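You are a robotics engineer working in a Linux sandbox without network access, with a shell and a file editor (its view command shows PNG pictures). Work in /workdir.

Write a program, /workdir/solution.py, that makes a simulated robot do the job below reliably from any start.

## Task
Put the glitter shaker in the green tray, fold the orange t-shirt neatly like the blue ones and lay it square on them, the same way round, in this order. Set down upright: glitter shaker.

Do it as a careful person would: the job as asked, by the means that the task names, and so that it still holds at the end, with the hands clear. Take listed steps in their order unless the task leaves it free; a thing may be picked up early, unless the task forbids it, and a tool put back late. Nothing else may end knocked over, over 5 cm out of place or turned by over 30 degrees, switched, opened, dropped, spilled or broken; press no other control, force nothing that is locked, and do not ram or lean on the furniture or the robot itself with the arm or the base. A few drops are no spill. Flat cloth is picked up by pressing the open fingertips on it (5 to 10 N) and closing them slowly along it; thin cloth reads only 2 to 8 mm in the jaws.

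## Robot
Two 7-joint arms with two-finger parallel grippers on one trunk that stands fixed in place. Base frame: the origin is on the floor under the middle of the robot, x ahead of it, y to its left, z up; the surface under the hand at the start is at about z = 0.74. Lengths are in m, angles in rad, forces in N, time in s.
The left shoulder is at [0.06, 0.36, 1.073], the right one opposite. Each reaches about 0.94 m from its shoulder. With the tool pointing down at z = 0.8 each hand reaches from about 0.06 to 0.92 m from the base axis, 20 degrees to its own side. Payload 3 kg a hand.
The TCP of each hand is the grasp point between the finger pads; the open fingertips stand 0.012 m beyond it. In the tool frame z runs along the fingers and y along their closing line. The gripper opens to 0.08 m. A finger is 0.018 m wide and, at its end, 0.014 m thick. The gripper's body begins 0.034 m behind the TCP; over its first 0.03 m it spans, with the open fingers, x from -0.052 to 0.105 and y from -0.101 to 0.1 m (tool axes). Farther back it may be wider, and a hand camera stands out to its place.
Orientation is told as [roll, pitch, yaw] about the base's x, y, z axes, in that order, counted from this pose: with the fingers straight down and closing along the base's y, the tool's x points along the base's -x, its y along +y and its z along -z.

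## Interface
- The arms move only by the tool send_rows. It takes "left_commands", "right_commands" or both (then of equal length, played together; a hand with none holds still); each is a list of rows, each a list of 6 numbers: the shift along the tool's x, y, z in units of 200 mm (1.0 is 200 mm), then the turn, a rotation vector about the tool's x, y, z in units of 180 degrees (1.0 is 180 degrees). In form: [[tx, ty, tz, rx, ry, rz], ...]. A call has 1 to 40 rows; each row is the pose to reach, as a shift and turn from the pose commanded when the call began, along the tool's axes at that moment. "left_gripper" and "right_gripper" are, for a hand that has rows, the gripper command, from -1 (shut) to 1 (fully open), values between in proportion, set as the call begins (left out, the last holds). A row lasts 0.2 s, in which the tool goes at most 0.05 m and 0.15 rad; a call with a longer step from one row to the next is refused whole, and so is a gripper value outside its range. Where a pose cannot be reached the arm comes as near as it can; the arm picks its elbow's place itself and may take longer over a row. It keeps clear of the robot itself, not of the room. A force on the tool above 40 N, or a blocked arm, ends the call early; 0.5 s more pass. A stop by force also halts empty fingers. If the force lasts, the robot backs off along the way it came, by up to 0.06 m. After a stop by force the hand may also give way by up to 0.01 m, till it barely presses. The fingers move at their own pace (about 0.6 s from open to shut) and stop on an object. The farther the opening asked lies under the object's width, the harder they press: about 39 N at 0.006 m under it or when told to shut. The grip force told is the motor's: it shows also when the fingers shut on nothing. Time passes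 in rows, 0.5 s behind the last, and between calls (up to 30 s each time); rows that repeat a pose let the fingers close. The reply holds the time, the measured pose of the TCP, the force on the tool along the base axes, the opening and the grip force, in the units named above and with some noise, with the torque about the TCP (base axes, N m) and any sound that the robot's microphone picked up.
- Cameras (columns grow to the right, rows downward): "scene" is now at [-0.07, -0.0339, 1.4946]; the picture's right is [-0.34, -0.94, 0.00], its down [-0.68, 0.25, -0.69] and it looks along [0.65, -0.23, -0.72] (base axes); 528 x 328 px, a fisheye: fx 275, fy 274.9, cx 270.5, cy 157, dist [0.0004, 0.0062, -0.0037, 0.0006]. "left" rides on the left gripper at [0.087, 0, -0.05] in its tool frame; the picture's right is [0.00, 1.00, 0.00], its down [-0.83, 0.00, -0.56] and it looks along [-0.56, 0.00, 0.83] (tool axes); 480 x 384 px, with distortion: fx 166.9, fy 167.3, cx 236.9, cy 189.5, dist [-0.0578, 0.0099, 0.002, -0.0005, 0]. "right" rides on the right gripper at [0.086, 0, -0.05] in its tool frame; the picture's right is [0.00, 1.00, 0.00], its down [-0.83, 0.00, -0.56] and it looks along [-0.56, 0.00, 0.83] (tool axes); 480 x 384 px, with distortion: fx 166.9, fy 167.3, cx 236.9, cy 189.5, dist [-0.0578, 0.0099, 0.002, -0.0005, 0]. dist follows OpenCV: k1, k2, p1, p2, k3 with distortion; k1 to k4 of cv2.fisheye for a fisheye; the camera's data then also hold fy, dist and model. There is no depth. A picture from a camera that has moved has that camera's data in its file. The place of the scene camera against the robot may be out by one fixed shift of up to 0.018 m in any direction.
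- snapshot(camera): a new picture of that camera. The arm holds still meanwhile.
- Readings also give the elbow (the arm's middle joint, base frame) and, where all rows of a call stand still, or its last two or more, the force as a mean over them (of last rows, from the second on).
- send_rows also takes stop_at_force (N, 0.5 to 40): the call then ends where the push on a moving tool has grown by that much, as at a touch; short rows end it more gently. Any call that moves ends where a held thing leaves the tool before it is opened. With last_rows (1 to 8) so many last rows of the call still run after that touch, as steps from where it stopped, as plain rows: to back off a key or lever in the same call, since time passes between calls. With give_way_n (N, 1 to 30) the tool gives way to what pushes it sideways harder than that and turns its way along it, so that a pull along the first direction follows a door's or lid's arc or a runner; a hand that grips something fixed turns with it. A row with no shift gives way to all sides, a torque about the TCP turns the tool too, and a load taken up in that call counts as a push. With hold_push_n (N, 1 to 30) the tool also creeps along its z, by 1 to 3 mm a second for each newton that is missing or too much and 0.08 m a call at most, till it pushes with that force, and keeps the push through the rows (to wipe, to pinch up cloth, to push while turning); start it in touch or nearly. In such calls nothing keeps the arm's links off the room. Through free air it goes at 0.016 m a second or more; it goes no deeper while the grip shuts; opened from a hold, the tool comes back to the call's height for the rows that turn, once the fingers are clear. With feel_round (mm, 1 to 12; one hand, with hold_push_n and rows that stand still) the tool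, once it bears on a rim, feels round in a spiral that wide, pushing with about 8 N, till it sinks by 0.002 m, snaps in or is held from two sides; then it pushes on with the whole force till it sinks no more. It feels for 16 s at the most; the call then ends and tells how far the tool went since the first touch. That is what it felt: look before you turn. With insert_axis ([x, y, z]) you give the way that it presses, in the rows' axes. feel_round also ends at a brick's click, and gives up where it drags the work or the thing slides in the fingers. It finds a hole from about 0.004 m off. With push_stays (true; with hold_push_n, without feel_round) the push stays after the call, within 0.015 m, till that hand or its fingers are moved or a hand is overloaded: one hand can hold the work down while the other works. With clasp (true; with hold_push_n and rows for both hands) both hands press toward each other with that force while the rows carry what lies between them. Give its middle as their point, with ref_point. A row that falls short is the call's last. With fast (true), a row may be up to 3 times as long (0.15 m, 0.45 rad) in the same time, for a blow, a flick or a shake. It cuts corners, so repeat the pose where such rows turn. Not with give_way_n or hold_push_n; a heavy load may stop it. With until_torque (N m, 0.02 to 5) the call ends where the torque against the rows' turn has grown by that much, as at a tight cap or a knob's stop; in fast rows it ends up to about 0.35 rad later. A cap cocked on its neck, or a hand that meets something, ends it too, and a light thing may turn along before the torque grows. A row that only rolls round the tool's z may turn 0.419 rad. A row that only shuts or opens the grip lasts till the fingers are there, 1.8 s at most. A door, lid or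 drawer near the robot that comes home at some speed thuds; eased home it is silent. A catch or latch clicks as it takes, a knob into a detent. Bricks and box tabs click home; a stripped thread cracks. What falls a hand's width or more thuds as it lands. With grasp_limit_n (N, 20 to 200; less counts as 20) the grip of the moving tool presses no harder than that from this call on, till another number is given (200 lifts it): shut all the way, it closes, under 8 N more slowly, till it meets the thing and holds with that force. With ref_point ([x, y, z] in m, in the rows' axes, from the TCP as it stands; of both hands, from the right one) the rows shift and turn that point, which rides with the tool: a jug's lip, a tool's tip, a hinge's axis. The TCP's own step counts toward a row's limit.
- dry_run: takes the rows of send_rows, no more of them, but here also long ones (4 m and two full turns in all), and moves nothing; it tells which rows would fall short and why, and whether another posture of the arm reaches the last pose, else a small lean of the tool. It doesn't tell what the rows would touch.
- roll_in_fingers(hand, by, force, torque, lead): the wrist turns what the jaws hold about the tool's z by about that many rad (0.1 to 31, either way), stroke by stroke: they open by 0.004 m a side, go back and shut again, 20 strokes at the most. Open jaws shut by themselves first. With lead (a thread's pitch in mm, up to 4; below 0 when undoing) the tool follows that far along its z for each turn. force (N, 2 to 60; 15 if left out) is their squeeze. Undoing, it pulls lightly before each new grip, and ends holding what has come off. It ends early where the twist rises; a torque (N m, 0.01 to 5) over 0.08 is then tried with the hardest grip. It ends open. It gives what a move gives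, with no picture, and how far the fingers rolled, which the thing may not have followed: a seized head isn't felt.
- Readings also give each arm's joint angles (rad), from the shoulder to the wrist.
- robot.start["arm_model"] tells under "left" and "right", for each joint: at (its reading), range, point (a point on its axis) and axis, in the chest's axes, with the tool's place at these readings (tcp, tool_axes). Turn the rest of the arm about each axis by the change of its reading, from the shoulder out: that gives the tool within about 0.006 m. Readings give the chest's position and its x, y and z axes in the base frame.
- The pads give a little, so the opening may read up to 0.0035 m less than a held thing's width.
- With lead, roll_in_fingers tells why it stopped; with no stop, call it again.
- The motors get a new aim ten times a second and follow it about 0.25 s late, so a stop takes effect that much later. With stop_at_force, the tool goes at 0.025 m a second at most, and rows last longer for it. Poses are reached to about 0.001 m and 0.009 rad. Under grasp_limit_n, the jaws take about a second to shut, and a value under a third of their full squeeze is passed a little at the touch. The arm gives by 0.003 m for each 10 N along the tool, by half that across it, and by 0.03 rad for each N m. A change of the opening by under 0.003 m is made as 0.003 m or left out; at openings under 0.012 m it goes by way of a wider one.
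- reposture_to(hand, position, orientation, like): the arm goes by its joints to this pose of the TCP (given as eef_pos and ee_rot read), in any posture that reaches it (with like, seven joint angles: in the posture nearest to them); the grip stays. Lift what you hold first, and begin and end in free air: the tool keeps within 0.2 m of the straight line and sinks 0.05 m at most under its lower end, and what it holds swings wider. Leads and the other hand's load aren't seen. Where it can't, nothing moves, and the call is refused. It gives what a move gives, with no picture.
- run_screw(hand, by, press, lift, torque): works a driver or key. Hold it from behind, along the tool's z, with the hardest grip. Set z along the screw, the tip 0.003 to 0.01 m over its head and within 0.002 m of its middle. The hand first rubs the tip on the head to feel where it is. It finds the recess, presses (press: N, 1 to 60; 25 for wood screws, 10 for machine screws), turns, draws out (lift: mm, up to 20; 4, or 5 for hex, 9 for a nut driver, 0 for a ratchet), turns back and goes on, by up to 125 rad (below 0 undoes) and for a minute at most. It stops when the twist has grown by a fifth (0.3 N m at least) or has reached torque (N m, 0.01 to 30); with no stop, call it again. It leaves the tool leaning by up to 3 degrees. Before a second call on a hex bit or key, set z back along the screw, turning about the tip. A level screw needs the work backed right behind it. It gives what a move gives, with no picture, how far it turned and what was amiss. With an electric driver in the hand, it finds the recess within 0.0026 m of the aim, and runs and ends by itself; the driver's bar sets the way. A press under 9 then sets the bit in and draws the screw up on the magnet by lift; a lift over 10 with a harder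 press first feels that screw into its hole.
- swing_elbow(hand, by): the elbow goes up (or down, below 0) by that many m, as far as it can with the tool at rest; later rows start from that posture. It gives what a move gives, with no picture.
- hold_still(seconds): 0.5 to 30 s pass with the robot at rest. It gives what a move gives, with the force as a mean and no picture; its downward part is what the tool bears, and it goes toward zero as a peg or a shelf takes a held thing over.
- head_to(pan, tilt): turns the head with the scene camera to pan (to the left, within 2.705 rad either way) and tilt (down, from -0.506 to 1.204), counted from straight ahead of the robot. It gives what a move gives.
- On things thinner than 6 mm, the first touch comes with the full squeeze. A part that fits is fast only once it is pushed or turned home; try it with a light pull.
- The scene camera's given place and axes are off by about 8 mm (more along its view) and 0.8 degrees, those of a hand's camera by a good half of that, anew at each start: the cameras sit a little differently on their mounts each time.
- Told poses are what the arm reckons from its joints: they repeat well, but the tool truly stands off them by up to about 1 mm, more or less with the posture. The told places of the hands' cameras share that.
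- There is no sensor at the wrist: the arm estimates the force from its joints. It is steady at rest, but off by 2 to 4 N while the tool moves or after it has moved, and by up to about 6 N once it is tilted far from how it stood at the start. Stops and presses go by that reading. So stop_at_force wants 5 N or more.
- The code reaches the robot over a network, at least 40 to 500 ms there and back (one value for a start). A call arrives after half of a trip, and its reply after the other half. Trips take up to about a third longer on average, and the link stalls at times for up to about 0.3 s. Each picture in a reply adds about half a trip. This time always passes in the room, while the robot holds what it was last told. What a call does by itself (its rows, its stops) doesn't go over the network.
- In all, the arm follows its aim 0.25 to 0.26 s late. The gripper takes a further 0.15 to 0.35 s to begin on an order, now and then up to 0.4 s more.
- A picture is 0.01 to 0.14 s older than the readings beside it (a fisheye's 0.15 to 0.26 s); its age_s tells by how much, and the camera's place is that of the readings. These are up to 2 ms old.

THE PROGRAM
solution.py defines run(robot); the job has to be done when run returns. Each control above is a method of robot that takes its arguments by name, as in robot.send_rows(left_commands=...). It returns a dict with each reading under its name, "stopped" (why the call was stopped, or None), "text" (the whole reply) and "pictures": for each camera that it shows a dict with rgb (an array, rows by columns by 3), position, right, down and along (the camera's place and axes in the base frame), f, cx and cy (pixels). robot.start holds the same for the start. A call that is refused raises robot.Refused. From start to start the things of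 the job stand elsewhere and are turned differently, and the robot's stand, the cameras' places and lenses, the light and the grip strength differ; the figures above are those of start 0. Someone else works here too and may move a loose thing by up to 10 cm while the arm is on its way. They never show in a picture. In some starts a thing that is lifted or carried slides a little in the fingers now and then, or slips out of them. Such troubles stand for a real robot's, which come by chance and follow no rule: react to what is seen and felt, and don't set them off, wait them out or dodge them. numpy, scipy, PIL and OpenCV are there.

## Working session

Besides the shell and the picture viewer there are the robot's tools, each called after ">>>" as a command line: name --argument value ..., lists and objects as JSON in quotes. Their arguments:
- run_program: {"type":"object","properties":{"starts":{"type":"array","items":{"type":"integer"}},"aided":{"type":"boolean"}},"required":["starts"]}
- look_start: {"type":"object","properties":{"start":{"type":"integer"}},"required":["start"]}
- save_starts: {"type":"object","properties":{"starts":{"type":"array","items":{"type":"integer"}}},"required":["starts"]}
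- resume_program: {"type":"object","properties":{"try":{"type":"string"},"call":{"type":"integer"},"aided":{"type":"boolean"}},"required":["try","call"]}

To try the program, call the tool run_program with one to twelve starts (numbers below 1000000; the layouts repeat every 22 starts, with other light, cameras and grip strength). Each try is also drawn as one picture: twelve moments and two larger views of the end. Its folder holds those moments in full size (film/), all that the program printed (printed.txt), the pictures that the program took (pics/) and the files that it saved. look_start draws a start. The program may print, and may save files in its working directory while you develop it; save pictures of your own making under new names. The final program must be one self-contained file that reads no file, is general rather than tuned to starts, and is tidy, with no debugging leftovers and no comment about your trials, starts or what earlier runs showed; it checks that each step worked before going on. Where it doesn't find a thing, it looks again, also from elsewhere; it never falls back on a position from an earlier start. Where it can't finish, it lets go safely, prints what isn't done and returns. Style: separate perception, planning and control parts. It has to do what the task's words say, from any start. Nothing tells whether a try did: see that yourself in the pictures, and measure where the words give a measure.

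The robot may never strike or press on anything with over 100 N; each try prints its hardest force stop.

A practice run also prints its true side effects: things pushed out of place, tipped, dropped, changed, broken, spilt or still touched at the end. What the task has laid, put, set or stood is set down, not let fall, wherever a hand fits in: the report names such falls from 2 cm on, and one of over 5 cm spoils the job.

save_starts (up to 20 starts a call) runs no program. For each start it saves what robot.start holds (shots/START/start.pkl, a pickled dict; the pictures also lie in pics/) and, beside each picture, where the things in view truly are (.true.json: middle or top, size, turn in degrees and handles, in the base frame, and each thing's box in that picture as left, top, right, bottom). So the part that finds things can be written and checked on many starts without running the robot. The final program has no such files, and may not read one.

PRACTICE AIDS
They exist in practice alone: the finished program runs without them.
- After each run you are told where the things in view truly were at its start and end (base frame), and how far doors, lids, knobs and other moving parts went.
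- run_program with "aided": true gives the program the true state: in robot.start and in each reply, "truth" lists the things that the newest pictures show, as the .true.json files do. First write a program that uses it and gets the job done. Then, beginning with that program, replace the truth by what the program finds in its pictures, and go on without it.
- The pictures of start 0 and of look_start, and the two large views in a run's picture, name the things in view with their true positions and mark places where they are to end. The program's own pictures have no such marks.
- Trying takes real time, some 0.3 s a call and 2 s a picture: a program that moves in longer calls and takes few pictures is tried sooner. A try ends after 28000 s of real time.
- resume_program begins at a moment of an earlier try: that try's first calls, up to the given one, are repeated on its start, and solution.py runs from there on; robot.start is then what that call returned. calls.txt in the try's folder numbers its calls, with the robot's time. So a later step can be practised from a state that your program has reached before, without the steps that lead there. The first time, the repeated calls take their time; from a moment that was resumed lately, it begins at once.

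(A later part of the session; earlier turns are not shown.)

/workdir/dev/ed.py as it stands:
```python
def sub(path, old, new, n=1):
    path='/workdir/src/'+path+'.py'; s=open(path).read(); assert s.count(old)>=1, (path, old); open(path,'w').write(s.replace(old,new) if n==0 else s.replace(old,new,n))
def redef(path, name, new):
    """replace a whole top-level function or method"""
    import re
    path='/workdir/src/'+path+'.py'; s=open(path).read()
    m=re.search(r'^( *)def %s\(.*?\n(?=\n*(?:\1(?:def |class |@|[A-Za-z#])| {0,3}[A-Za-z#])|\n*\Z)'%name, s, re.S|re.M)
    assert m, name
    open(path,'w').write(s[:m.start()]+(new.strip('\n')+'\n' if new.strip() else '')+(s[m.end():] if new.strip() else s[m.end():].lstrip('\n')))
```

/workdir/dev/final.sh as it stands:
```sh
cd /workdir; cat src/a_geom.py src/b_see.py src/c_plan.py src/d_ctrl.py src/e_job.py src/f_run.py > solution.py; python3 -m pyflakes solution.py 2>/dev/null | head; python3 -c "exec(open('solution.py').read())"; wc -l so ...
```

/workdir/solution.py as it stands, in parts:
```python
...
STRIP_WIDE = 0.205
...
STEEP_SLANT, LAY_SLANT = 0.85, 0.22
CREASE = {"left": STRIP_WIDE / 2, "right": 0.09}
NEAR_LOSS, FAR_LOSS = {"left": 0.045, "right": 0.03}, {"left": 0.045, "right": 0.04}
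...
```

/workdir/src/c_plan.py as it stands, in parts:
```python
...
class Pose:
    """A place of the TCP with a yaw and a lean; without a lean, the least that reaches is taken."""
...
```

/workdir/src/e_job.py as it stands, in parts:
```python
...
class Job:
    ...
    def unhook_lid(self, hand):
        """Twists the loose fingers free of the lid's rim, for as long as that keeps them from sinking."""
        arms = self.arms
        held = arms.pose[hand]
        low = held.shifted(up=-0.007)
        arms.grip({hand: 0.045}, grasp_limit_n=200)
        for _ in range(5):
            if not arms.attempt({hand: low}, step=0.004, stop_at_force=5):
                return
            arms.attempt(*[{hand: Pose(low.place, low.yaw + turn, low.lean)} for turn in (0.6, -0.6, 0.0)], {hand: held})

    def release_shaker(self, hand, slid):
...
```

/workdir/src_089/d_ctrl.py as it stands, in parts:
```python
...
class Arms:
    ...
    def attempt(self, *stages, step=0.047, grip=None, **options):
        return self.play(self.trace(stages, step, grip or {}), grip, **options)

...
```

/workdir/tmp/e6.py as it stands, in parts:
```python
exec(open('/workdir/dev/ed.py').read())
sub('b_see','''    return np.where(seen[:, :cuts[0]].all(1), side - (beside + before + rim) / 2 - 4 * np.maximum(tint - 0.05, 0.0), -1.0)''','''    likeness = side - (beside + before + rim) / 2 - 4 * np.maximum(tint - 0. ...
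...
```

>>> run_program --starts '[3,19,12,13,14,237,4,6,7,8,9,10]' --aided true

```text
start 3: the program ran to its end; ended at 401 s after 288 calls; force stops 0; side effects: none; picture: runs/099_start3/film.png
truly, at the start (base frame, m): glitter shaker middle [0.651, -0.239, 0.766], turned -115.0 degrees; green tray top [0.706, 0.353, 0.744], turned -100.0 degrees; orange t-shirt middle [0.744, 0.058, 0.75], its own corners (two of the hem, then the upper outer ends) [[0.685, 0.155, 0.767], [0.662, 0.115, 0.742], [0.752, 0.243, 0.758], [0.703, -0.211, 0.741]], the middle of its top edge [0.71, -0.021, 0.772], 42% lying open; small tray middle [0.706, 0.353, 0.752], turned -100.0 degrees; folded blue t-shirt middle [0.81, -0.46, 0.771], turned -93.0 degrees
truly, at the end (base frame, m): glitter shaker middle [0.653, -0.225, 0.766], turned 2.0 degrees; green tray top [0.706, 0.353, 0.744], turned -100.0 degrees; orange t-shirt middle [0.744, 0.058, 0.75], its own corners (two of the hem, then the upper outer ends) [[0.685, 0.155, 0.767], [0.662, 0.115, 0.742], [0.752, 0.243, 0.758], [0.703, -0.211, 0.741]], the middle of its top edge [0.71, -0.021, 0.772], 42% lying open; folded blue t-shirt middle [0.81, -0.46, 0.771], turned -93.0 degrees; small tray middle [0.706, 0.353, 0.752], turned -100.0 degrees; folded blue t-shirt middle [0.819, -0.471, 0.75], turned -95.0 degrees
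7, 7, 7, 7, 7, 7, 7, 8, 7, 7, 7, 7, 7, 8, 7, 7 TW1, 7, 7, 7, 8, 7, 7 TW1, 7, 7, 8, 7, 7, 8, 7, 8
DONE

start 19: the program ran to its end; ended at 391 s after 286 calls; force stops 0; side effects: none; picture: runs/099_start19/film.png
truly, at the start (base frame, m): glitter shaker middle [0.66, -0.283, 0.766], turned 158.0 degrees; green tray top [0.773, 0.348, 0.744], turned -77.0 degrees; orange t-shirt middle [0.781, 0.059, 0.75], its own corners (two of the hem, then the upper outer ends) [[0.717, 0.152, 0.767], [0.696, 0.111, 0.742], [0.779, 0.243, 0.758], [0.755, -0.212, 0.741]], the middle of its top edge [0.752, -0.022, 0.772], 42% lying open; small tray middle [0.773, 0.348, 0.752], turned -77.0 degrees; folded blue t-shirt middle [0.737, -0.477, 0.771], turned -113.0 degrees; folded blue t-shirt middle [0.743, -0.485, 0.75], turned -115.0 degrees
truly, at the end (base frame, m): glitter shaker middle [0.671, -0.284, 0.766], turned -148.0 degrees; green tray top [0.773, 0.348, 0.744], turned -77.0 degrees; orange t-shirt middle [0.781, 0.059, 0.75], its own corners (two of the hem, then the upper outer ends) [[0.717, 0.152, 0.767], [0.696, 0.111, 0.742], [0.779, 0.243, 0.758], [0.755, -0.212, 0.741]], the middle of its top edge [0.752, -0.022, 0.772], 42% lying open; folded blue t-shirt middle [0.737, -0.477, 0.771], turned -113.0 degrees; folded blue t-shirt middle [0.743, -0.485, 0.75], turned -115.0 degrees; small tray middle [0.773, 0.348, 0.752], turned -77.0 degrees
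8, 8, 8, 8, 8, 7, 7, 8, 7, 8, 7, 8, 8, 8, 7, 8, 8, 8 TW1, 8, 8, 8, 8, 8, 8, 8, 8, 8, 8, 7, 8
DONE

start 12: the program ran to its end; ended at 487 s after 286 calls; force stops 0; side effects: none; picture: runs/099_start12/film.png
truly, at the start (base frame, m): glitter shaker middle [0.647, -0.236, 0.766], turned -32.0 degrees; green tray top [0.719, 0.327, 0.744], turned -82.0 degrees; orange t-shirt middle [0.766, 0.045, 0.75], its own corners (two of the hem, then the upper outer ends) [[0.702, 0.139, 0.767], [0.681, 0.098, 0.742], [0.765, 0.229, 0.758], [0.737, -0.226, 0.741]], the middle of its top edge [0.736, -0.036, 0.772], 42% lying open; small tray middle [0.719, 0.327, 0.752], turned -82.0 degrees; folded blue t-shirt middle [0.769, -0.462, 0.771], turned -97.0 degrees; folded blue t-shirt middle [0.778, -0.477, 0.75], turned -99.0 degrees
truly, at the end (base frame, m): glitter shaker middle [0.659, -0.242, 0.766], turned 19.0 degrees; green tray top [0.719, 0.327, 0.744], turned -82.0 degrees; orange t-shirt middle [0.766, 0.045, 0.75], its own corners (two of the hem, then the upper outer ends) [[0.702, 0.139, 0.767], [0.681, 0.098, 0.742], [0.765, 0.229, 0.758], [0.737, -0.226, 0.741]], the middle of its top edge [0.736, -0.036, 0.772], 42% lying open; folded blue t-shirt middle [0.769, -0.462, 0.771], turned -97.0 degrees; folded blue t-shirt middle [0.778, -0.477, 0.75], turned -99.0 degrees; small tray middle [0.719, 0.327, 0.752], turned -82.0 degrees
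8, 8, 8, 8, 8, 8, 8, 8, 7, 8, 7, 8, 8, 8, 7, 8, 8, 8 TW1, 7, 8, 8, 8, 8, 8, 7, 8, 7, 8, 7, 8
DONE

start 13: the program ran to its end; ended at 410 s after 286 calls; force stops 0; side effects: none; picture: runs/099_start13/film.png
truly, at the start (base frame, m): glitter shaker middle [0.63, -0.32, 0.766], turned 38.0 degrees; green tray top [0.758, 0.342, 0.744], turned -78.0 degrees; orange t-shirt middle [0.726, 0.051, 0.75], its own corners (two of the hem, then the upper outer ends) [[0.66, 0.143, 0.767], [0.64, 0.102, 0.742], [0.72, 0.236, 0.758], [0.704, -0.221, 0.741]], the middle of its top edge [0.698, -0.03, 0.772], 42% lying open; small tray middle [0.758, 0.342, 0.752], turned -78.0 degrees; folded blue t-shirt middle [0.748, -0.5, 0.771], turned -102.0 degrees; folded blue t-shirt middle [0.756, -0.514, 0.75], turned -105.0 degrees
truly, at the end (base frame, m): glitter shaker middle [0.633, -0.35, 0.766], turned 60.0 degrees; green tray top [0.758, 0.342, 0.744], turned -78.0 degrees; orange t-shirt middle [0.726, 0.051, 0.75], its own corners (two of the hem, then the upper outer ends) [[0.66, 0.143, 0.767], [0.64, 0.102, 0.742], [0.72, 0.236, 0.758], [0.704, -0.221, 0.741]], the middle of its top edge [0.698, -0.03, 0.772], 42% lying open; folded blue t-shirt middle [0.748, -0.5, 0.771], turned -102.0 degrees; folded blue t-shirt middle [0.756, -0.514, 0.75], turned -105.0 degrees; small tray middle [0.758, 0.342, 0.752], turned -78.0 degrees
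8, 8, 7, 8, 7, 8, 7, 8, 8, 8, 8, 8, 8, 7, 8, 8, 7, 8 TW1, 7, 8, 7, 8, 7, 8, 7, 7, 7, 8, 8, 8
DONE

start 14: the program ran to its end; ended at 401 s after 290 calls; force stops 0; side effects: none; picture: runs/099_start14/film.png
truly, at the start (base frame, m): glitter shaker middle [0.788, -0.342, 0.766], turned 146.0 degrees; green tray top [0.68, 0.333, 0.744], turned -52.0 degrees; orange t-shirt middle [0.808, 0.06, 0.75], its own corners (two of the hem, then the upper outer ends) [[0.74, 0.151, 0.767], [0.721, 0.109, 0.742], [0.797, 0.245, 0.758], [0.795, -0.212, 0.741]], the middle of its top edge [0.783, -0.021, 0.772], 42% lying open; small tray middle [0.68, 0.333, 0.752], turned -52.0 degrees; folded blue t-shirt middle [0.78, -0.501, 0.771], turned -89.0 degrees
truly, at the end (base frame, m): glitter shaker middle [0.794, -0.336, 0.766], turned -58.0 degrees; green tray top [0.68, 0.333, 0.744], turned -52.0 degrees; orange t-shirt middle [0.808, 0.06, 0.75], its own corners (two of the hem, then the upper outer ends) [[0.74, 0.151, 0.767], [0.721, 0.109, 0.742], [0.797, 0.245, 0.758], [0.795, -0.212, 0.741]], the middle of its top edge [0.783, -0.021, 0.772], 42% lying open; folded blue t-shirt middle [0.78, -0.501, 0.771], turned -89.0 degrees; folded blue t-shirt middle [0.79, -0.509, 0.75], turned -92.0 degrees; small tray middle [0.68, 0.333, 0.752], turned -52.0 degrees; glue bottle middle [1.06, -0.65, 0.827], turned -75.0 degrees
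8 TW1, 8, 7, 8, 7, 8, 8, 8, 7, 8, 8, 8 TW1, 7, 8, 7, 7, 7, 8, 7, 8, 7, 7, 8 TW1, 8, 7, 8, 8, 7, 8, 8
DONE

start 237: the program ran to its end; ended at 398 s after 284 calls; force stops 0; side effects: none; picture: runs/099_start237/film.png
truly, at the start (base frame, m): glitter shaker middle [0.695, -0.235, 0.766], turned 15.0 degrees; green tray top [0.652, 0.351, 0.744], turned -92.0 degrees; orange t-shirt middle [0.754, 0.089, 0.75], its own corners (two of the hem, then the upper outer ends) [[0.694, 0.186, 0.767], [0.672, 0.146, 0.742], [0.761, 0.274, 0.758], [0.714, -0.18, 0.741]], the middle of its top edge [0.72, 0.01, 0.772], 42% lying open; small tray middle [0.652, 0.351, 0.752], turned -92.0 degrees; folded blue t-shirt middle [0.757, -0.425, 0.771], turned -104.0 degrees; folded blue t-shirt middle [0.764, -0.438, 0.75], turned -106.0 degrees
truly, at the end (base frame, m): glitter shaker middle [0.696, -0.223, 0.766], turned 68.0 degrees; green tray top [0.652, 0.351, 0.744], turned -92.0 degrees; orange t-shirt middle [0.754, 0.089, 0.75], its own corners (two of the hem, then the upper outer ends) [[0.694, 0.186, 0.767], [0.672, 0.146, 0.742], [0.761, 0.274, 0.758], [0.712, -0.18, 0.741]], the middle of its top edge [0.72, 0.01, 0.772], 42% lying open; folded blue t-shirt middle [0.757, -0.425, 0.771], turned -104.0 degrees; folded blue t-shirt middle [0.764, -0.438, 0.75], turned -106.0 degrees; small tray middle [0.652, 0.351, 0.752], turned -92.0 degrees
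7, 8, 7, 8, 7, 8, 7, 8, 7, 8, 8, 8, 8, 8, 8, 8, 7, 8, 8, 8, 8, 8, 8, 8, 7, 8, 8, 8, 8, 8
DONE

start 4: the program ran to its end; ended at 415 s after 284 calls; force stops 0; side effects: none; picture: runs/099_start4/film.png
truly, at the start (base frame, m): glitter shaker middle [0.614, -0.151, 0.766], turned -164.0 degrees; green tray top [0.773, 0.347, 0.744], turned -77.0 degrees; orange t-shirt middle [0.79, 0.103, 0.75], its own corners (two of the hem, then the upper outer ends) [[0.739, 0.204, 0.767], [0.713, 0.166, 0.742], [0.813, 0.286, 0.758], [0.728, -0.162, 0.741]], the middle of its top edge [0.75, 0.027, 0.772], 42% lying open; folded blue t-shirt middle [0.77, -0.452, 0.771], turned -61.0 degrees; small tray middle [0.773, 0.347, 0.752], turned -77.0 degrees; folded blue t-shirt middle [0.782, -0.453, 0.75], turned -64.0 degrees
truly, at the end (base frame, m): glitter shaker middle [0.618, -0.116, 0.766], turned 148.0 degrees; green tray top [0.773, 0.347, 0.744], turned -77.0 degrees; orange t-shirt middle [0.79, 0.103, 0.75], its own corners (two of the hem, then the upper outer ends) [[0.739, 0.204, 0.767], [0.713, 0.166, 0.742], [0.813, 0.286, 0.758], [0.728, -0.162, 0.741]], the middle of its top edge [0.75, 0.027, 0.772], 42% lying open; small tray middle [0.773, 0.347, 0.752], turned -77.0 degrees; folded blue t-shirt middle [0.77, -0.452, 0.771], turned -61.0 degrees; folded blue t-shirt middle [0.782, -0.453, 0.75], turned -64.0 degrees
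7, 7, 8, 8, 7, 8, 7, 8, 7, 8, 8, 7, 8, 8, 8, 8, 8, 8, 8, 8, 8, 8, 8, 17, 7, 7, 8, 8, 8, 7
DONE

start 6: the program ran to its end; ended at 444 s after 290 calls; force stops 0; side effects: none; picture: runs/099_start6/film.png
truly, at the start (base frame, m): glitter shaker middle [0.662, -0.22, 0.766], turned 36.0 degrees; green tray top [0.736, 0.392, 0.744], turned -91.0 degrees; orange t-shirt middle [0.785, 0.103, 0.75], its own corners (two of the hem, then the upper outer ends) [[0.719, 0.195, 0.767], [0.7, 0.154, 0.742], [0.779, 0.288, 0.758], [0.765, -0.169, 0.741]], the middle of its top edge [0.758, 0.022, 0.772], 42% lying open; small tray middle [0.736, 0.392, 0.752], turned -91.0 degrees
truly, at the end (base frame, m): glitter shaker middle [0.666, -0.197, 0.766], turned 153.0 degrees; green tray top [0.736, 0.392, 0.744], turned -91.0 degrees; orange t-shirt middle [0.785, 0.103, 0.75], its own corners (two of the hem, then the upper outer ends) [[0.719, 0.195, 0.767], [0.7, 0.154, 0.742], [0.779, 0.288, 0.758], [0.765, -0.169, 0.741]], the middle of its top edge [0.758, 0.022, 0.772], 42% lying open; folded blue t-shirt middle [0.722, -0.433, 0.771], turned -106.0 degrees; folded blue t-shirt middle [0.729, -0.445, 0.75], turned -108.0 degrees; small tray middle [0.736, 0.392, 0.752], turned -91.0 degrees
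7, 8, 7, 8 TW1, 7, 8, 7, 7, 7, 8, 7, 7, 7, 9, 7, 7, 7, 8 TW1, 7, 8, 7, 8 TW1, 7, 7, 8, 7, 8, 8, 7, 7
DONE

start 7: the program ran to its end; ended at 526 s after 286 calls; force stops 0; side effects: none; picture: runs/099_start7/film.png
truly, at the start (base frame, m): glitter shaker middle [0.628, -0.2, 0.766], turned -127.0 degrees; green tray top [0.749, 0.37, 0.744], turned -69.0 degrees; orange t-shirt middle [0.815, 0.041, 0.75], its own corners (two of the hem, then the upper outer ends) [[0.745, 0.131, 0.767], [0.727, 0.089, 0.742], [0.802, 0.226, 0.758], [0.804, -0.231, 0.741]], the middle of its top edge [0.79, -0.041, 0.772], 42% lying open; small tray middle [0.749, 0.37, 0.752], turned -69.0 degrees; folded blue t-shirt middle [0.714, -0.446, 0.771], turned -91.0 degrees; folded blue t-shirt middle [0.724, -0.455, 0.75], turned -94.0 degrees
truly, at the end (base frame, m): glitter shaker middle [0.637, -0.18, 0.766], turned -122.0 degrees; green tray top [0.749, 0.37, 0.744], turned -69.0 degrees; orange t-shirt middle [0.815, 0.041, 0.75], its own corners (two of the hem, then the upper outer ends) [[0.745, 0.131, 0.767], [0.727, 0.089, 0.742], [0.802, 0.226, 0.758], [0.804, -0.231, 0.741]], the middle of its top edge [0.79, -0.041, 0.772], 42% lying open; folded blue t-shirt middle [0.714, -0.446, 0.771], turned -91.0 degrees; folded blue t-shirt middle [0.724, -0.455, 0.75], turned -94.0 degrees; small tray middle [0.749, 0.37, 0.752], turned -69.0 degrees
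7, 7, 7, 8 TW1, 7, 7, 7, 9, 7, 7, 7, 7, 7, 7, 7, 8, 7, 8, 7, 8, 7, 8, 7, 7, 7, 7, 7, 7, 7, 7
DONE

start 8: the program ran to its end; ended at 404 s after 286 calls; force stops 0; side effects: none; picture: runs/099_start8/film.png
truly, at the start (base frame, m): glitter shaker middle [0.596, -0.227, 0.766], turned -88.0 degrees; green tray top [0.737, 0.363, 0.744], turned -104.0 degrees; orange t-shirt middle [0.788, 0.057, 0.75], its own corners (two of the hem, then the upper outer ends) [[0.714, 0.143, 0.767], [0.698, 0.1, 0.742], [0.766, 0.24, 0.758], [0.79, -0.216, 0.741]], the middle of its top edge [0.767, -0.026, 0.772], 42% lying open; small tray middle [0.737, 0.363, 0.752], turned -104.0 degrees; folded blue t-shirt middle [0.677, -0.481, 0.771], turned -78.0 degrees; folded blue t-shirt middle [0.691, -0.48, 0.75], turned -81.0 degrees
truly, at the end (base frame, m): glitter shaker middle [0.608, -0.204, 0.766], turned -40.0 degrees; green tray top [0.737, 0.363, 0.744], turned -104.0 degrees; orange t-shirt middle [0.788, 0.057, 0.75], its own corners (two of the hem, then the upper outer ends) [[0.714, 0.143, 0.767], [0.698, 0.1, 0.742], [0.766, 0.24, 0.758], [0.79, -0.216, 0.741]], the middle of its top edge [0.767, -0.026, 0.772], 42% lying open; folded blue t-shirt middle [0.677, -0.481, 0.771], turned -78.0 degrees; small tray middle [0.737, 0.363, 0.752], turned -104.0 degrees; folded blue t-shirt middle [0.691, -0.48, 0.75], turned -81.0 degrees
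7, 8, 7, 7, 7, 8, 7, 8, 8, 7, 7, 7, 7, 8 TW1, 7, 8, 7, 8, 7, 8, 7, 9, 7, 7, 7, 7, 7, 7, 7, 8
DONE

start 9: the program ran to its end; ended at 408 s after 288 calls; force stops 0; side effects: none; picture: runs/099_start9/film.png
truly, at the start (base frame, m): glitter shaker middle [0.795, -0.336, 0.766], turned 140.0 degrees; green tray top [0.691, 0.269, 0.744], turned -60.0 degrees; orange t-shirt middle [0.772, -0.007, 0.75], its own corners (two of the hem, then the upper outer ends) [[0.705, 0.084, 0.767], [0.686, 0.043, 0.742], [0.764, 0.178, 0.758], [0.754, -0.279, 0.741]], the middle of its top edge [0.745, -0.088, 0.772], 42% lying open; small tray middle [0.691, 0.269, 0.752], turned -60.0 degrees; folded blue t-shirt middle [0.768, -0.55, 0.771], turned -63.0 degrees
truly, at the end (base frame, m): glitter shaker middle [0.798, -0.348, 0.766], turned 148.0 degrees; green tray top [0.691, 0.269, 0.744], turned -60.0 degrees; orange t-shirt middle [0.772, -0.007, 0.75], its own corners (two of the hem, then the upper outer ends) [[0.705, 0.084, 0.767], [0.686, 0.043, 0.742], [0.764, 0.178, 0.758], [0.754, -0.279, 0.741]], the middle of its top edge [0.745, -0.088, 0.772], 42% lying open; folded blue t-shirt middle [0.768, -0.55, 0.771], turned -63.0 degrees; folded blue t-shirt middle [0.781, -0.552, 0.75], turned -65.0 degrees; small tray middle [0.691, 0.269, 0.752], turned -60.0 degrees; glue bottle middle [1.06, -0.7, 0.827], turned -75.0 degrees
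7, 7, 7, 8, 8, 8, 7, 7, 7, 8 TW1, 7, 7, 8, 8, 7, 7, 7, 8, 7, 8, 8, 8, 7, 8 TW1, 7, 8, 8, 7, 7, 7
DONE

start 10: the program ran to its end; ended at 418 s after 288 calls; force stops 0; side effects: none; picture: runs/099_start10/film.png
truly, at the start (base frame, m): glitter shaker middle [0.734, -0.351, 0.766], turned 2.0 degrees; green tray top [0.616, 0.283, 0.744], turned -90.0 degrees; orange t-shirt middle [0.725, -0.001, 0.75], its own corners (two of the hem, then the upper outer ends) [[0.665, 0.096, 0.767], [0.643, 0.056, 0.742], [0.732, 0.184, 0.758], [0.685, -0.27, 0.741]], the middle of its top edge [0.691, -0.08, 0.772], 42% lying open; small tray middle [0.616, 0.283, 0.752], turned -90.0 degrees
truly, at the end (base frame, m): glitter shaker middle [0.737, -0.351, 0.766], turned 69.0 degrees; green tray top [0.616, 0.283, 0.744], turned -90.0 degrees; orange t-shirt middle [0.725, -0.001, 0.75], its own corners (two of the hem, then the upper outer ends) [[0.665, 0.096, 0.767], [0.643, 0.056, 0.742], [0.732, 0.184, 0.758], [0.685, -0.27, 0.741]], the middle of its top edge [0.691, -0.08, 0.772], 42% lying open; folded blue t-shirt middle [0.804, -0.514, 0.771], turned -88.0 degrees; folded blue t-shirt middle [0.813, -0.52, 0.75], turned -90.0 degrees; small tray middle [0.616, 0.283, 0.752], turned -90.0 degrees; glue bottle middle [1.01, -0.7, 0.827], turned -75.0 degrees
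7, 8, 7, 8, 8, 8, 8, 7, 8, 8, 8, 8, 8 TW1, 7, 7, 7, 7, 8, 7, 8 TW1, 7, 8, 7, 7, 8, 7, 7, 8, 7, 7
DONE
```

```bash
cd /workdir; cat > /tmp/p.py <<'EOF'
exec(open('/workdir/dev/ed.py').read())
sub('e_job', '''            arms.attempt(*[{hand: Pose(low.place, low.yaw + turn, low.lean)} for turn in (0.6, -0.6, 0.0)], {hand: held})
''', '''            twists = [{hand: Pose(low.place, low.yaw + turn, low.lean)} for turn in (0.6, -0.6, 0.0)]
            arms.attempt(*twists, {hand: held})
''')
EOF
python3 /tmp/p.py; cat dev/corn.py; python3 dev/corn.py 092 -v; python3 dev/corn.py 090 -v; ls -la tmp/b.png
```

```text
# corn.py RUN ... : true corners and seen outline of the bundle against the true pile, after laying (first top view)
exec(open('/workdir/src/a_geom.py').read()+open('/workdir/src/b_see.py').read())
import glob,re,sys,pickle
for run in sys.argv[1:]:
    R=[]
    for d in sorted(glob.glob('/workdir/runs/%s*'%run)):
        try: L=open(d+'/log.txt').read()
        except Exception: continue
        b=re.findall(r'^bundle (\[\[.*?\]\]) neck (\[.*?\]) top ([\d.]+)',L,re.M)
        if not b: continue
        c=eval(b[0][0]); n=eval(b[0][1]); far=sorted([p for p in c if p[0]>0],key=lambda p:-p[1]); near=sorted([p for p in c if p[0]<0],key=lambda p:-p[1])
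        P=[p for k,p in pickle.load(open(d+'/pics.pkl','rb')).items() if 'pile' in p][0]
        o=Frame(*P['pile']).local(find_bundle(View(P)))*1000
        w=lambda lo,hi:(lambda q:[q.max(),q.min()])(o[(o[:,0]>lo)&(o[:,0]<hi),1])
        r=[near[0][0],near[-1][0],near[0][1],near[-1][1],far[0][0],far[-1][0],far[0][1],far[-1][1],*n,o[:,0].min(),o[:,0].max(),*w(-100,-70),*w(-20,20),*w(55,95),(float(b[0][2])-0.74)*1000]; R.append(r)
        if '-v' in sys.argv: print('%-8s'%d[14:].replace('start',''),' '.join('%5.0f'%x for x in r))
    if R:
        print('%-8s'%run,' '.join('%5s'%x for x in 'fuL fuR fvL fvR suL suR svL svR nu nv u0 u1 foL foR miL miR shL shR top'.split()))
        for nm,f in (('mean',np.mean),('std',np.std),('min',np.min),('max',np.max)): print('%-8s'%nm,' '.join('%5.0f'%x for x in f(R,0)))
092_0     -121  -117    94   -96   118   114   110  -110   124    11  -132   125   101  -104   110  -110   114  -113    78
092_15    -106  -112    92   -95   124   106    88  -111   114   -13  -122   119    93  -101    97  -115    96  -115    79
092_2     -112  -122    95   -85   120   104   100  -116   124    -7  -128   123    95   -99    99  -113   102  -117    75
092_21    -115  -113    92   -91   121   125   104   -95   129     7  -121   128    98   -97    99  -106   103  -109    78
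092_233   -119  -107    86   -97    99   112   102   -83   106    11  -124   123    91  -101    96   -98   101  -100    84
092_238   -112  -128    98   -82   107    94   109   -99   112    -1  -133   115    97   -95   104  -104   107  -107    83
092_239   -106  -100   102  -103   128   110    99   -95   119     0  -126   126    98  -101    96  -105   103  -107    84
092_3     -117  -111    97   -96   108   106   102   -99   114     2  -133   118    98   -98   101   -99   106  -102    82
092_4     -123  -115    93   -86   109   101   101  -104   112    13  -130   121   101   -96   107   -99   112  -107    81
092_8     -106  -117    95   -98   123   107   102  -105   117     0  -123   125   100   -99   103  -106   107  -113    80
092        fuL   fuR   fvL   fvR   suL   suR   svL   svR    nu    nv    u0    u1   foL   foR   miL   miR   shL   shR   top
mean      -114  -114    94   -93   116   108   102  -102   117     2  -127   122    97   -99   101  -106   105  -109    80
std          6     7     4     6     9     8     6     9     7     8     5     4     3     3     5     6     5     5     3
min       -123  -128    86  -103    99    94    88  -116   106   -13  -133   115    91  -104    96  -115    96  -117    75
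max       -106  -100   102   -82   128   125   110   -83   129    13  -121   128   101   -95   110   -98   114  -100    84
090_14    -121  -111    80   -93   121   105   100  -113   121    -5  -128   118    91  -101   101  -113   101  -118    77
090_17    -108  -116    91   -81   119   107    90  -103   112     5  -127   118    92   -88   100   -95    97  -105    82
090_229   -120  -118    87   -89   115   103   109  -107   120    -5  -129   122   101   -93   111  -104   112  -110    77
090_234   -118  -121    86   -90   115   114   104   -96   116    16  -132   117    94   -98   100  -106   104  -109    74
090_237   -118  -118    90   -97   112   114   101  -106   116     1  -126   121    96  -104   101  -110   105  -119    80
090_247   -110  -105    88   -93   121   111   104   -98   120     1  -115   123    93   -90    98  -107   102  -108    78
090_251   -111  -128    98   -82   122   123   102  -106   125     0  -132   123    99   -96   104  -104   110  -105    80
090_254   -123  -126    85   -77   121   107    94  -109   124   -13  -132   124    91   -95    95  -107    94  -108    79
090_31    -121  -117    94   -84   125   114    97   -99   113     1  -128   131   103   -97   112  -101   108  -102    73
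090_5     -117  -102   100   -85   116   121   112   -95   123     9  -119   122   113   -80   126   -88   127   -97    82
090_53    -126  -109    81   -95   109   111   102  -103   111     1  -133   115    91   -97    98  -101   104  -105    85
090_9     -111  -120    98   -93   120   112   102  -111   122     1  -132   123   100   -99   101  -109   106  -114    77
090        fuL   fuR   fvL   fvR   suL   suR   svL   svR    nu    nv    u0    u1   foL   foR   miL   miR   shL   shR   top
mean      -117  -116    90   -88   118   112   101  -104   119     1  -128   122    97   -95   104  -104   106  -108    79
std          5     8     6     6     4     6     6     6     5     7     5     4     6     6     8     6     8     6     3
min       -126  -128    80   -97   109   103    90  -113   111   -13  -133   115    91  -104    95  -113    94  -119    73
max       -108  -102   100   -77   125   123   112   -95   125    16  -115   131   113   -80   126   -88   127   -97    85
-rw-r--r-- 1 agent agent 528408 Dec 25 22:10 tmp/b.png
```

View /workdir/tmp/b.png

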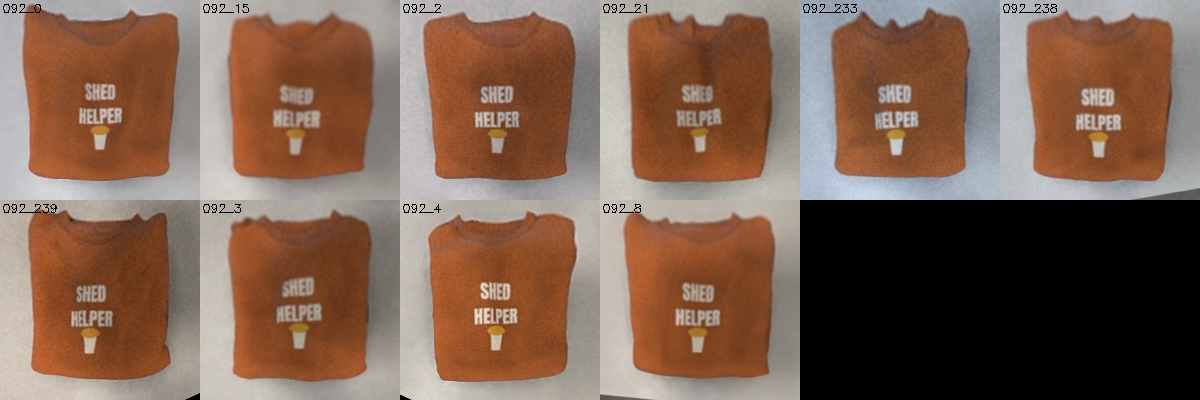

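```bash
cd /workdir; cat > /tmp/p.py <<'EOF'
exec(open('/workdir/dev/ed.py').read())
sub('c_plan', 'CREASE = {"left": STRIP_WIDE / 2, "right": 0.09}', 'CREASE = {"left": 0.106, "right": 0.103}')
EOF
python3 /tmp/p.py; bash dev/final.sh; awk 'length>120' solution.py; cp solution.py tmp/final_100.py; rm -rf src_100; cp -r src src_100; cat dev/judge.py; cat dev/stick.py
```

```text
1369 solution.py
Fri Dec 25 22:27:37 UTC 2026
# judge.py RUN start:x:y:yaw ...   (true top blue shirt at the end)
exec(open('/workdir/src/a_geom.py').read()+open('/workdir/src/b_see.py').read())
import sys,glob,json
from PIL import Image
def load(f):
    d=json.load(open(f[:-4]+'.json')); d['rgb']=np.array(Image.open(f).convert('RGB')); return d
run=sys.argv[1]; ims=[]; res=0.00105; N=int(0.32/res)
for a in sys.argv[2:]:
    s,x,y,yaw=a.split(':'); P=Frame([float(x),float(y)],np.radians(float(yaw)+90))
    fs=sorted(glob.glob('/workdir/runs/%s_start%s/pics/*_right.png'%(run,s)))
    sh=[camera_shift(load(f)) for f in fs[:2]+fs[-2:]]; sh=np.median([q for q in sh if q is not None] or [np.zeros(3)],axis=0)
    v=View(load(fs[-1]),sh)
    g=(np.arange(N)-N/2)*res; U,V=np.meshgrid(-g,-g,indexing='ij'); W=P.world(np.stack([U,V],-1).reshape(-1,2))
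    px=v.project(np.c_[W,np.full(len(W),0.79)]).reshape(N,N,2).astype(np.float32)
    im=cv2.remap(v.rgb,px[...,0],px[...,1],cv2.INTER_CUBIC); im=np.clip(im*(190/np.percentile(im,90)),0,255).astype(np.uint8).copy()
    h=N//2; cv2.rectangle(im,(h-int(0.1075/res),h-int(0.122/res)),(h+int(0.1075/res),h+int(0.122/res)),(0,255,255),1)
    cv2.putText(im,s,(4,16),0,0.55,(255,255,255),2); ims.append(im)
    p=P.local(find_bundle(v))*1000
    w=lambda lo,hi:(lambda q:'%d..%d=%d'%(q.min(),q.max(),np.ptp(q)))(p[(p[:,0]>lo)&(p[:,0]<hi),1])
    print(s,'u %d..%d=%d'%(p[:,0].min(),p[:,0].max(),np.ptp(p[:,0])),'v',w(-200,200),'| fold',w(-100,-70),'mid',w(-20,20),'collar',w(60,100))
cols=4
while len(ims)%cols: ims.append(np.zeros_like(ims[0]))
Image.fromarray(np.vstack([np.hstack(ims[i:i+cols]) for i in range(0,len(ims),cols)])).save('/workdir/tmp/b.png')
# stick.py RUN ... : outline of the finished bundle against its own rectangle
exec(open('/workdir/src/a_geom.py').read()+open('/workdir/src/b_see.py').read())
import sys,glob,json,os,pickle
from PIL import Image
def load(f):
    d=json.load(open(f[:-4]+'.json')); d['rgb']=np.array(Image.open(f).convert('RGB')); return d
ims=[]; res=0.0015; N=200
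for run in sys.argv[1:]:
  rows=[]
  for d in sorted(glob.glob('/workdir/runs/%s*'%run)):
    fs=sorted(glob.glob(d+'/pics/*_right.png'))
    sh=[camera_shift(load(f)) for f in fs[:2]+fs[-2:]]; sh=np.median([q for q in sh if q is not None] or [np.zeros(3)],axis=0)
    v=View(load(fs[-1]),sh); o=find_bundle(v)
    if o is None or area(o)<0.03: print(d,'none'); continue
    F=square_up(o,0.1)[0]
    if os.path.exists(d+'/pics.pkl'):
        P=[p for p in pickle.load(open(d+'/pics.pkl','rb')).values() if 'pile' in p]
        if P: F=square_up(o,P[-1]['pile'][1])[0]
    p=F.local(o)*1000; out=[]; med=[]
    for s in (1,-1):
        e=p[(s*p[:,1]>50)&(abs(p[:,0])<85)]; m=np.median(s*e[:,1]); med.append(m); out.append((s*p[:,1]).max()-m)
    print('%-9s'%d[14:].replace('start',''),'long %3.0f wide %3.0f (max %3.0f)  stick L %2.0f R %2.0f'%(np.ptp(p[:,0]),sum(med),np.ptp(p[:,1]),*out),'*' if max(out)>15 else ''); rows.append([sum(med),np.ptp(p[:,1]),np.ptp(p[:,0]),*out])
    g=(np.arange(N)-N/2)*res; U,V=np.meshgrid(-g,-g,indexing='ij'); W=F.world(np.stack([U,V],-1).reshape(-1,2))
    px=v.project(np.c_[W,np.full(len(W),0.79)]).reshape(N,N,2).astype(np.float32)
    im=cv2.remap(v.rgb,px[...,0],px[...,1],cv2.INTER_CUBIC); im=np.clip(im*(190/np.percentile(im,90)),0,255).astype(np.uint8).copy()
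    cv2.putText(im,d[14:].replace('start',''),(2,12),0,0.4,(0,0,0),1); ims.append(im)
  print('mean',np.mean(rows,0).round(1))
cols=6
while len(ims)%cols: ims.append(np.zeros_like(ims[0]))
Image.fromarray(np.vstack([np.hstack(ims[i:i+cols]) for i in range(0,len(ims),cols)])).save('/workdir/tmp/b.png')
```

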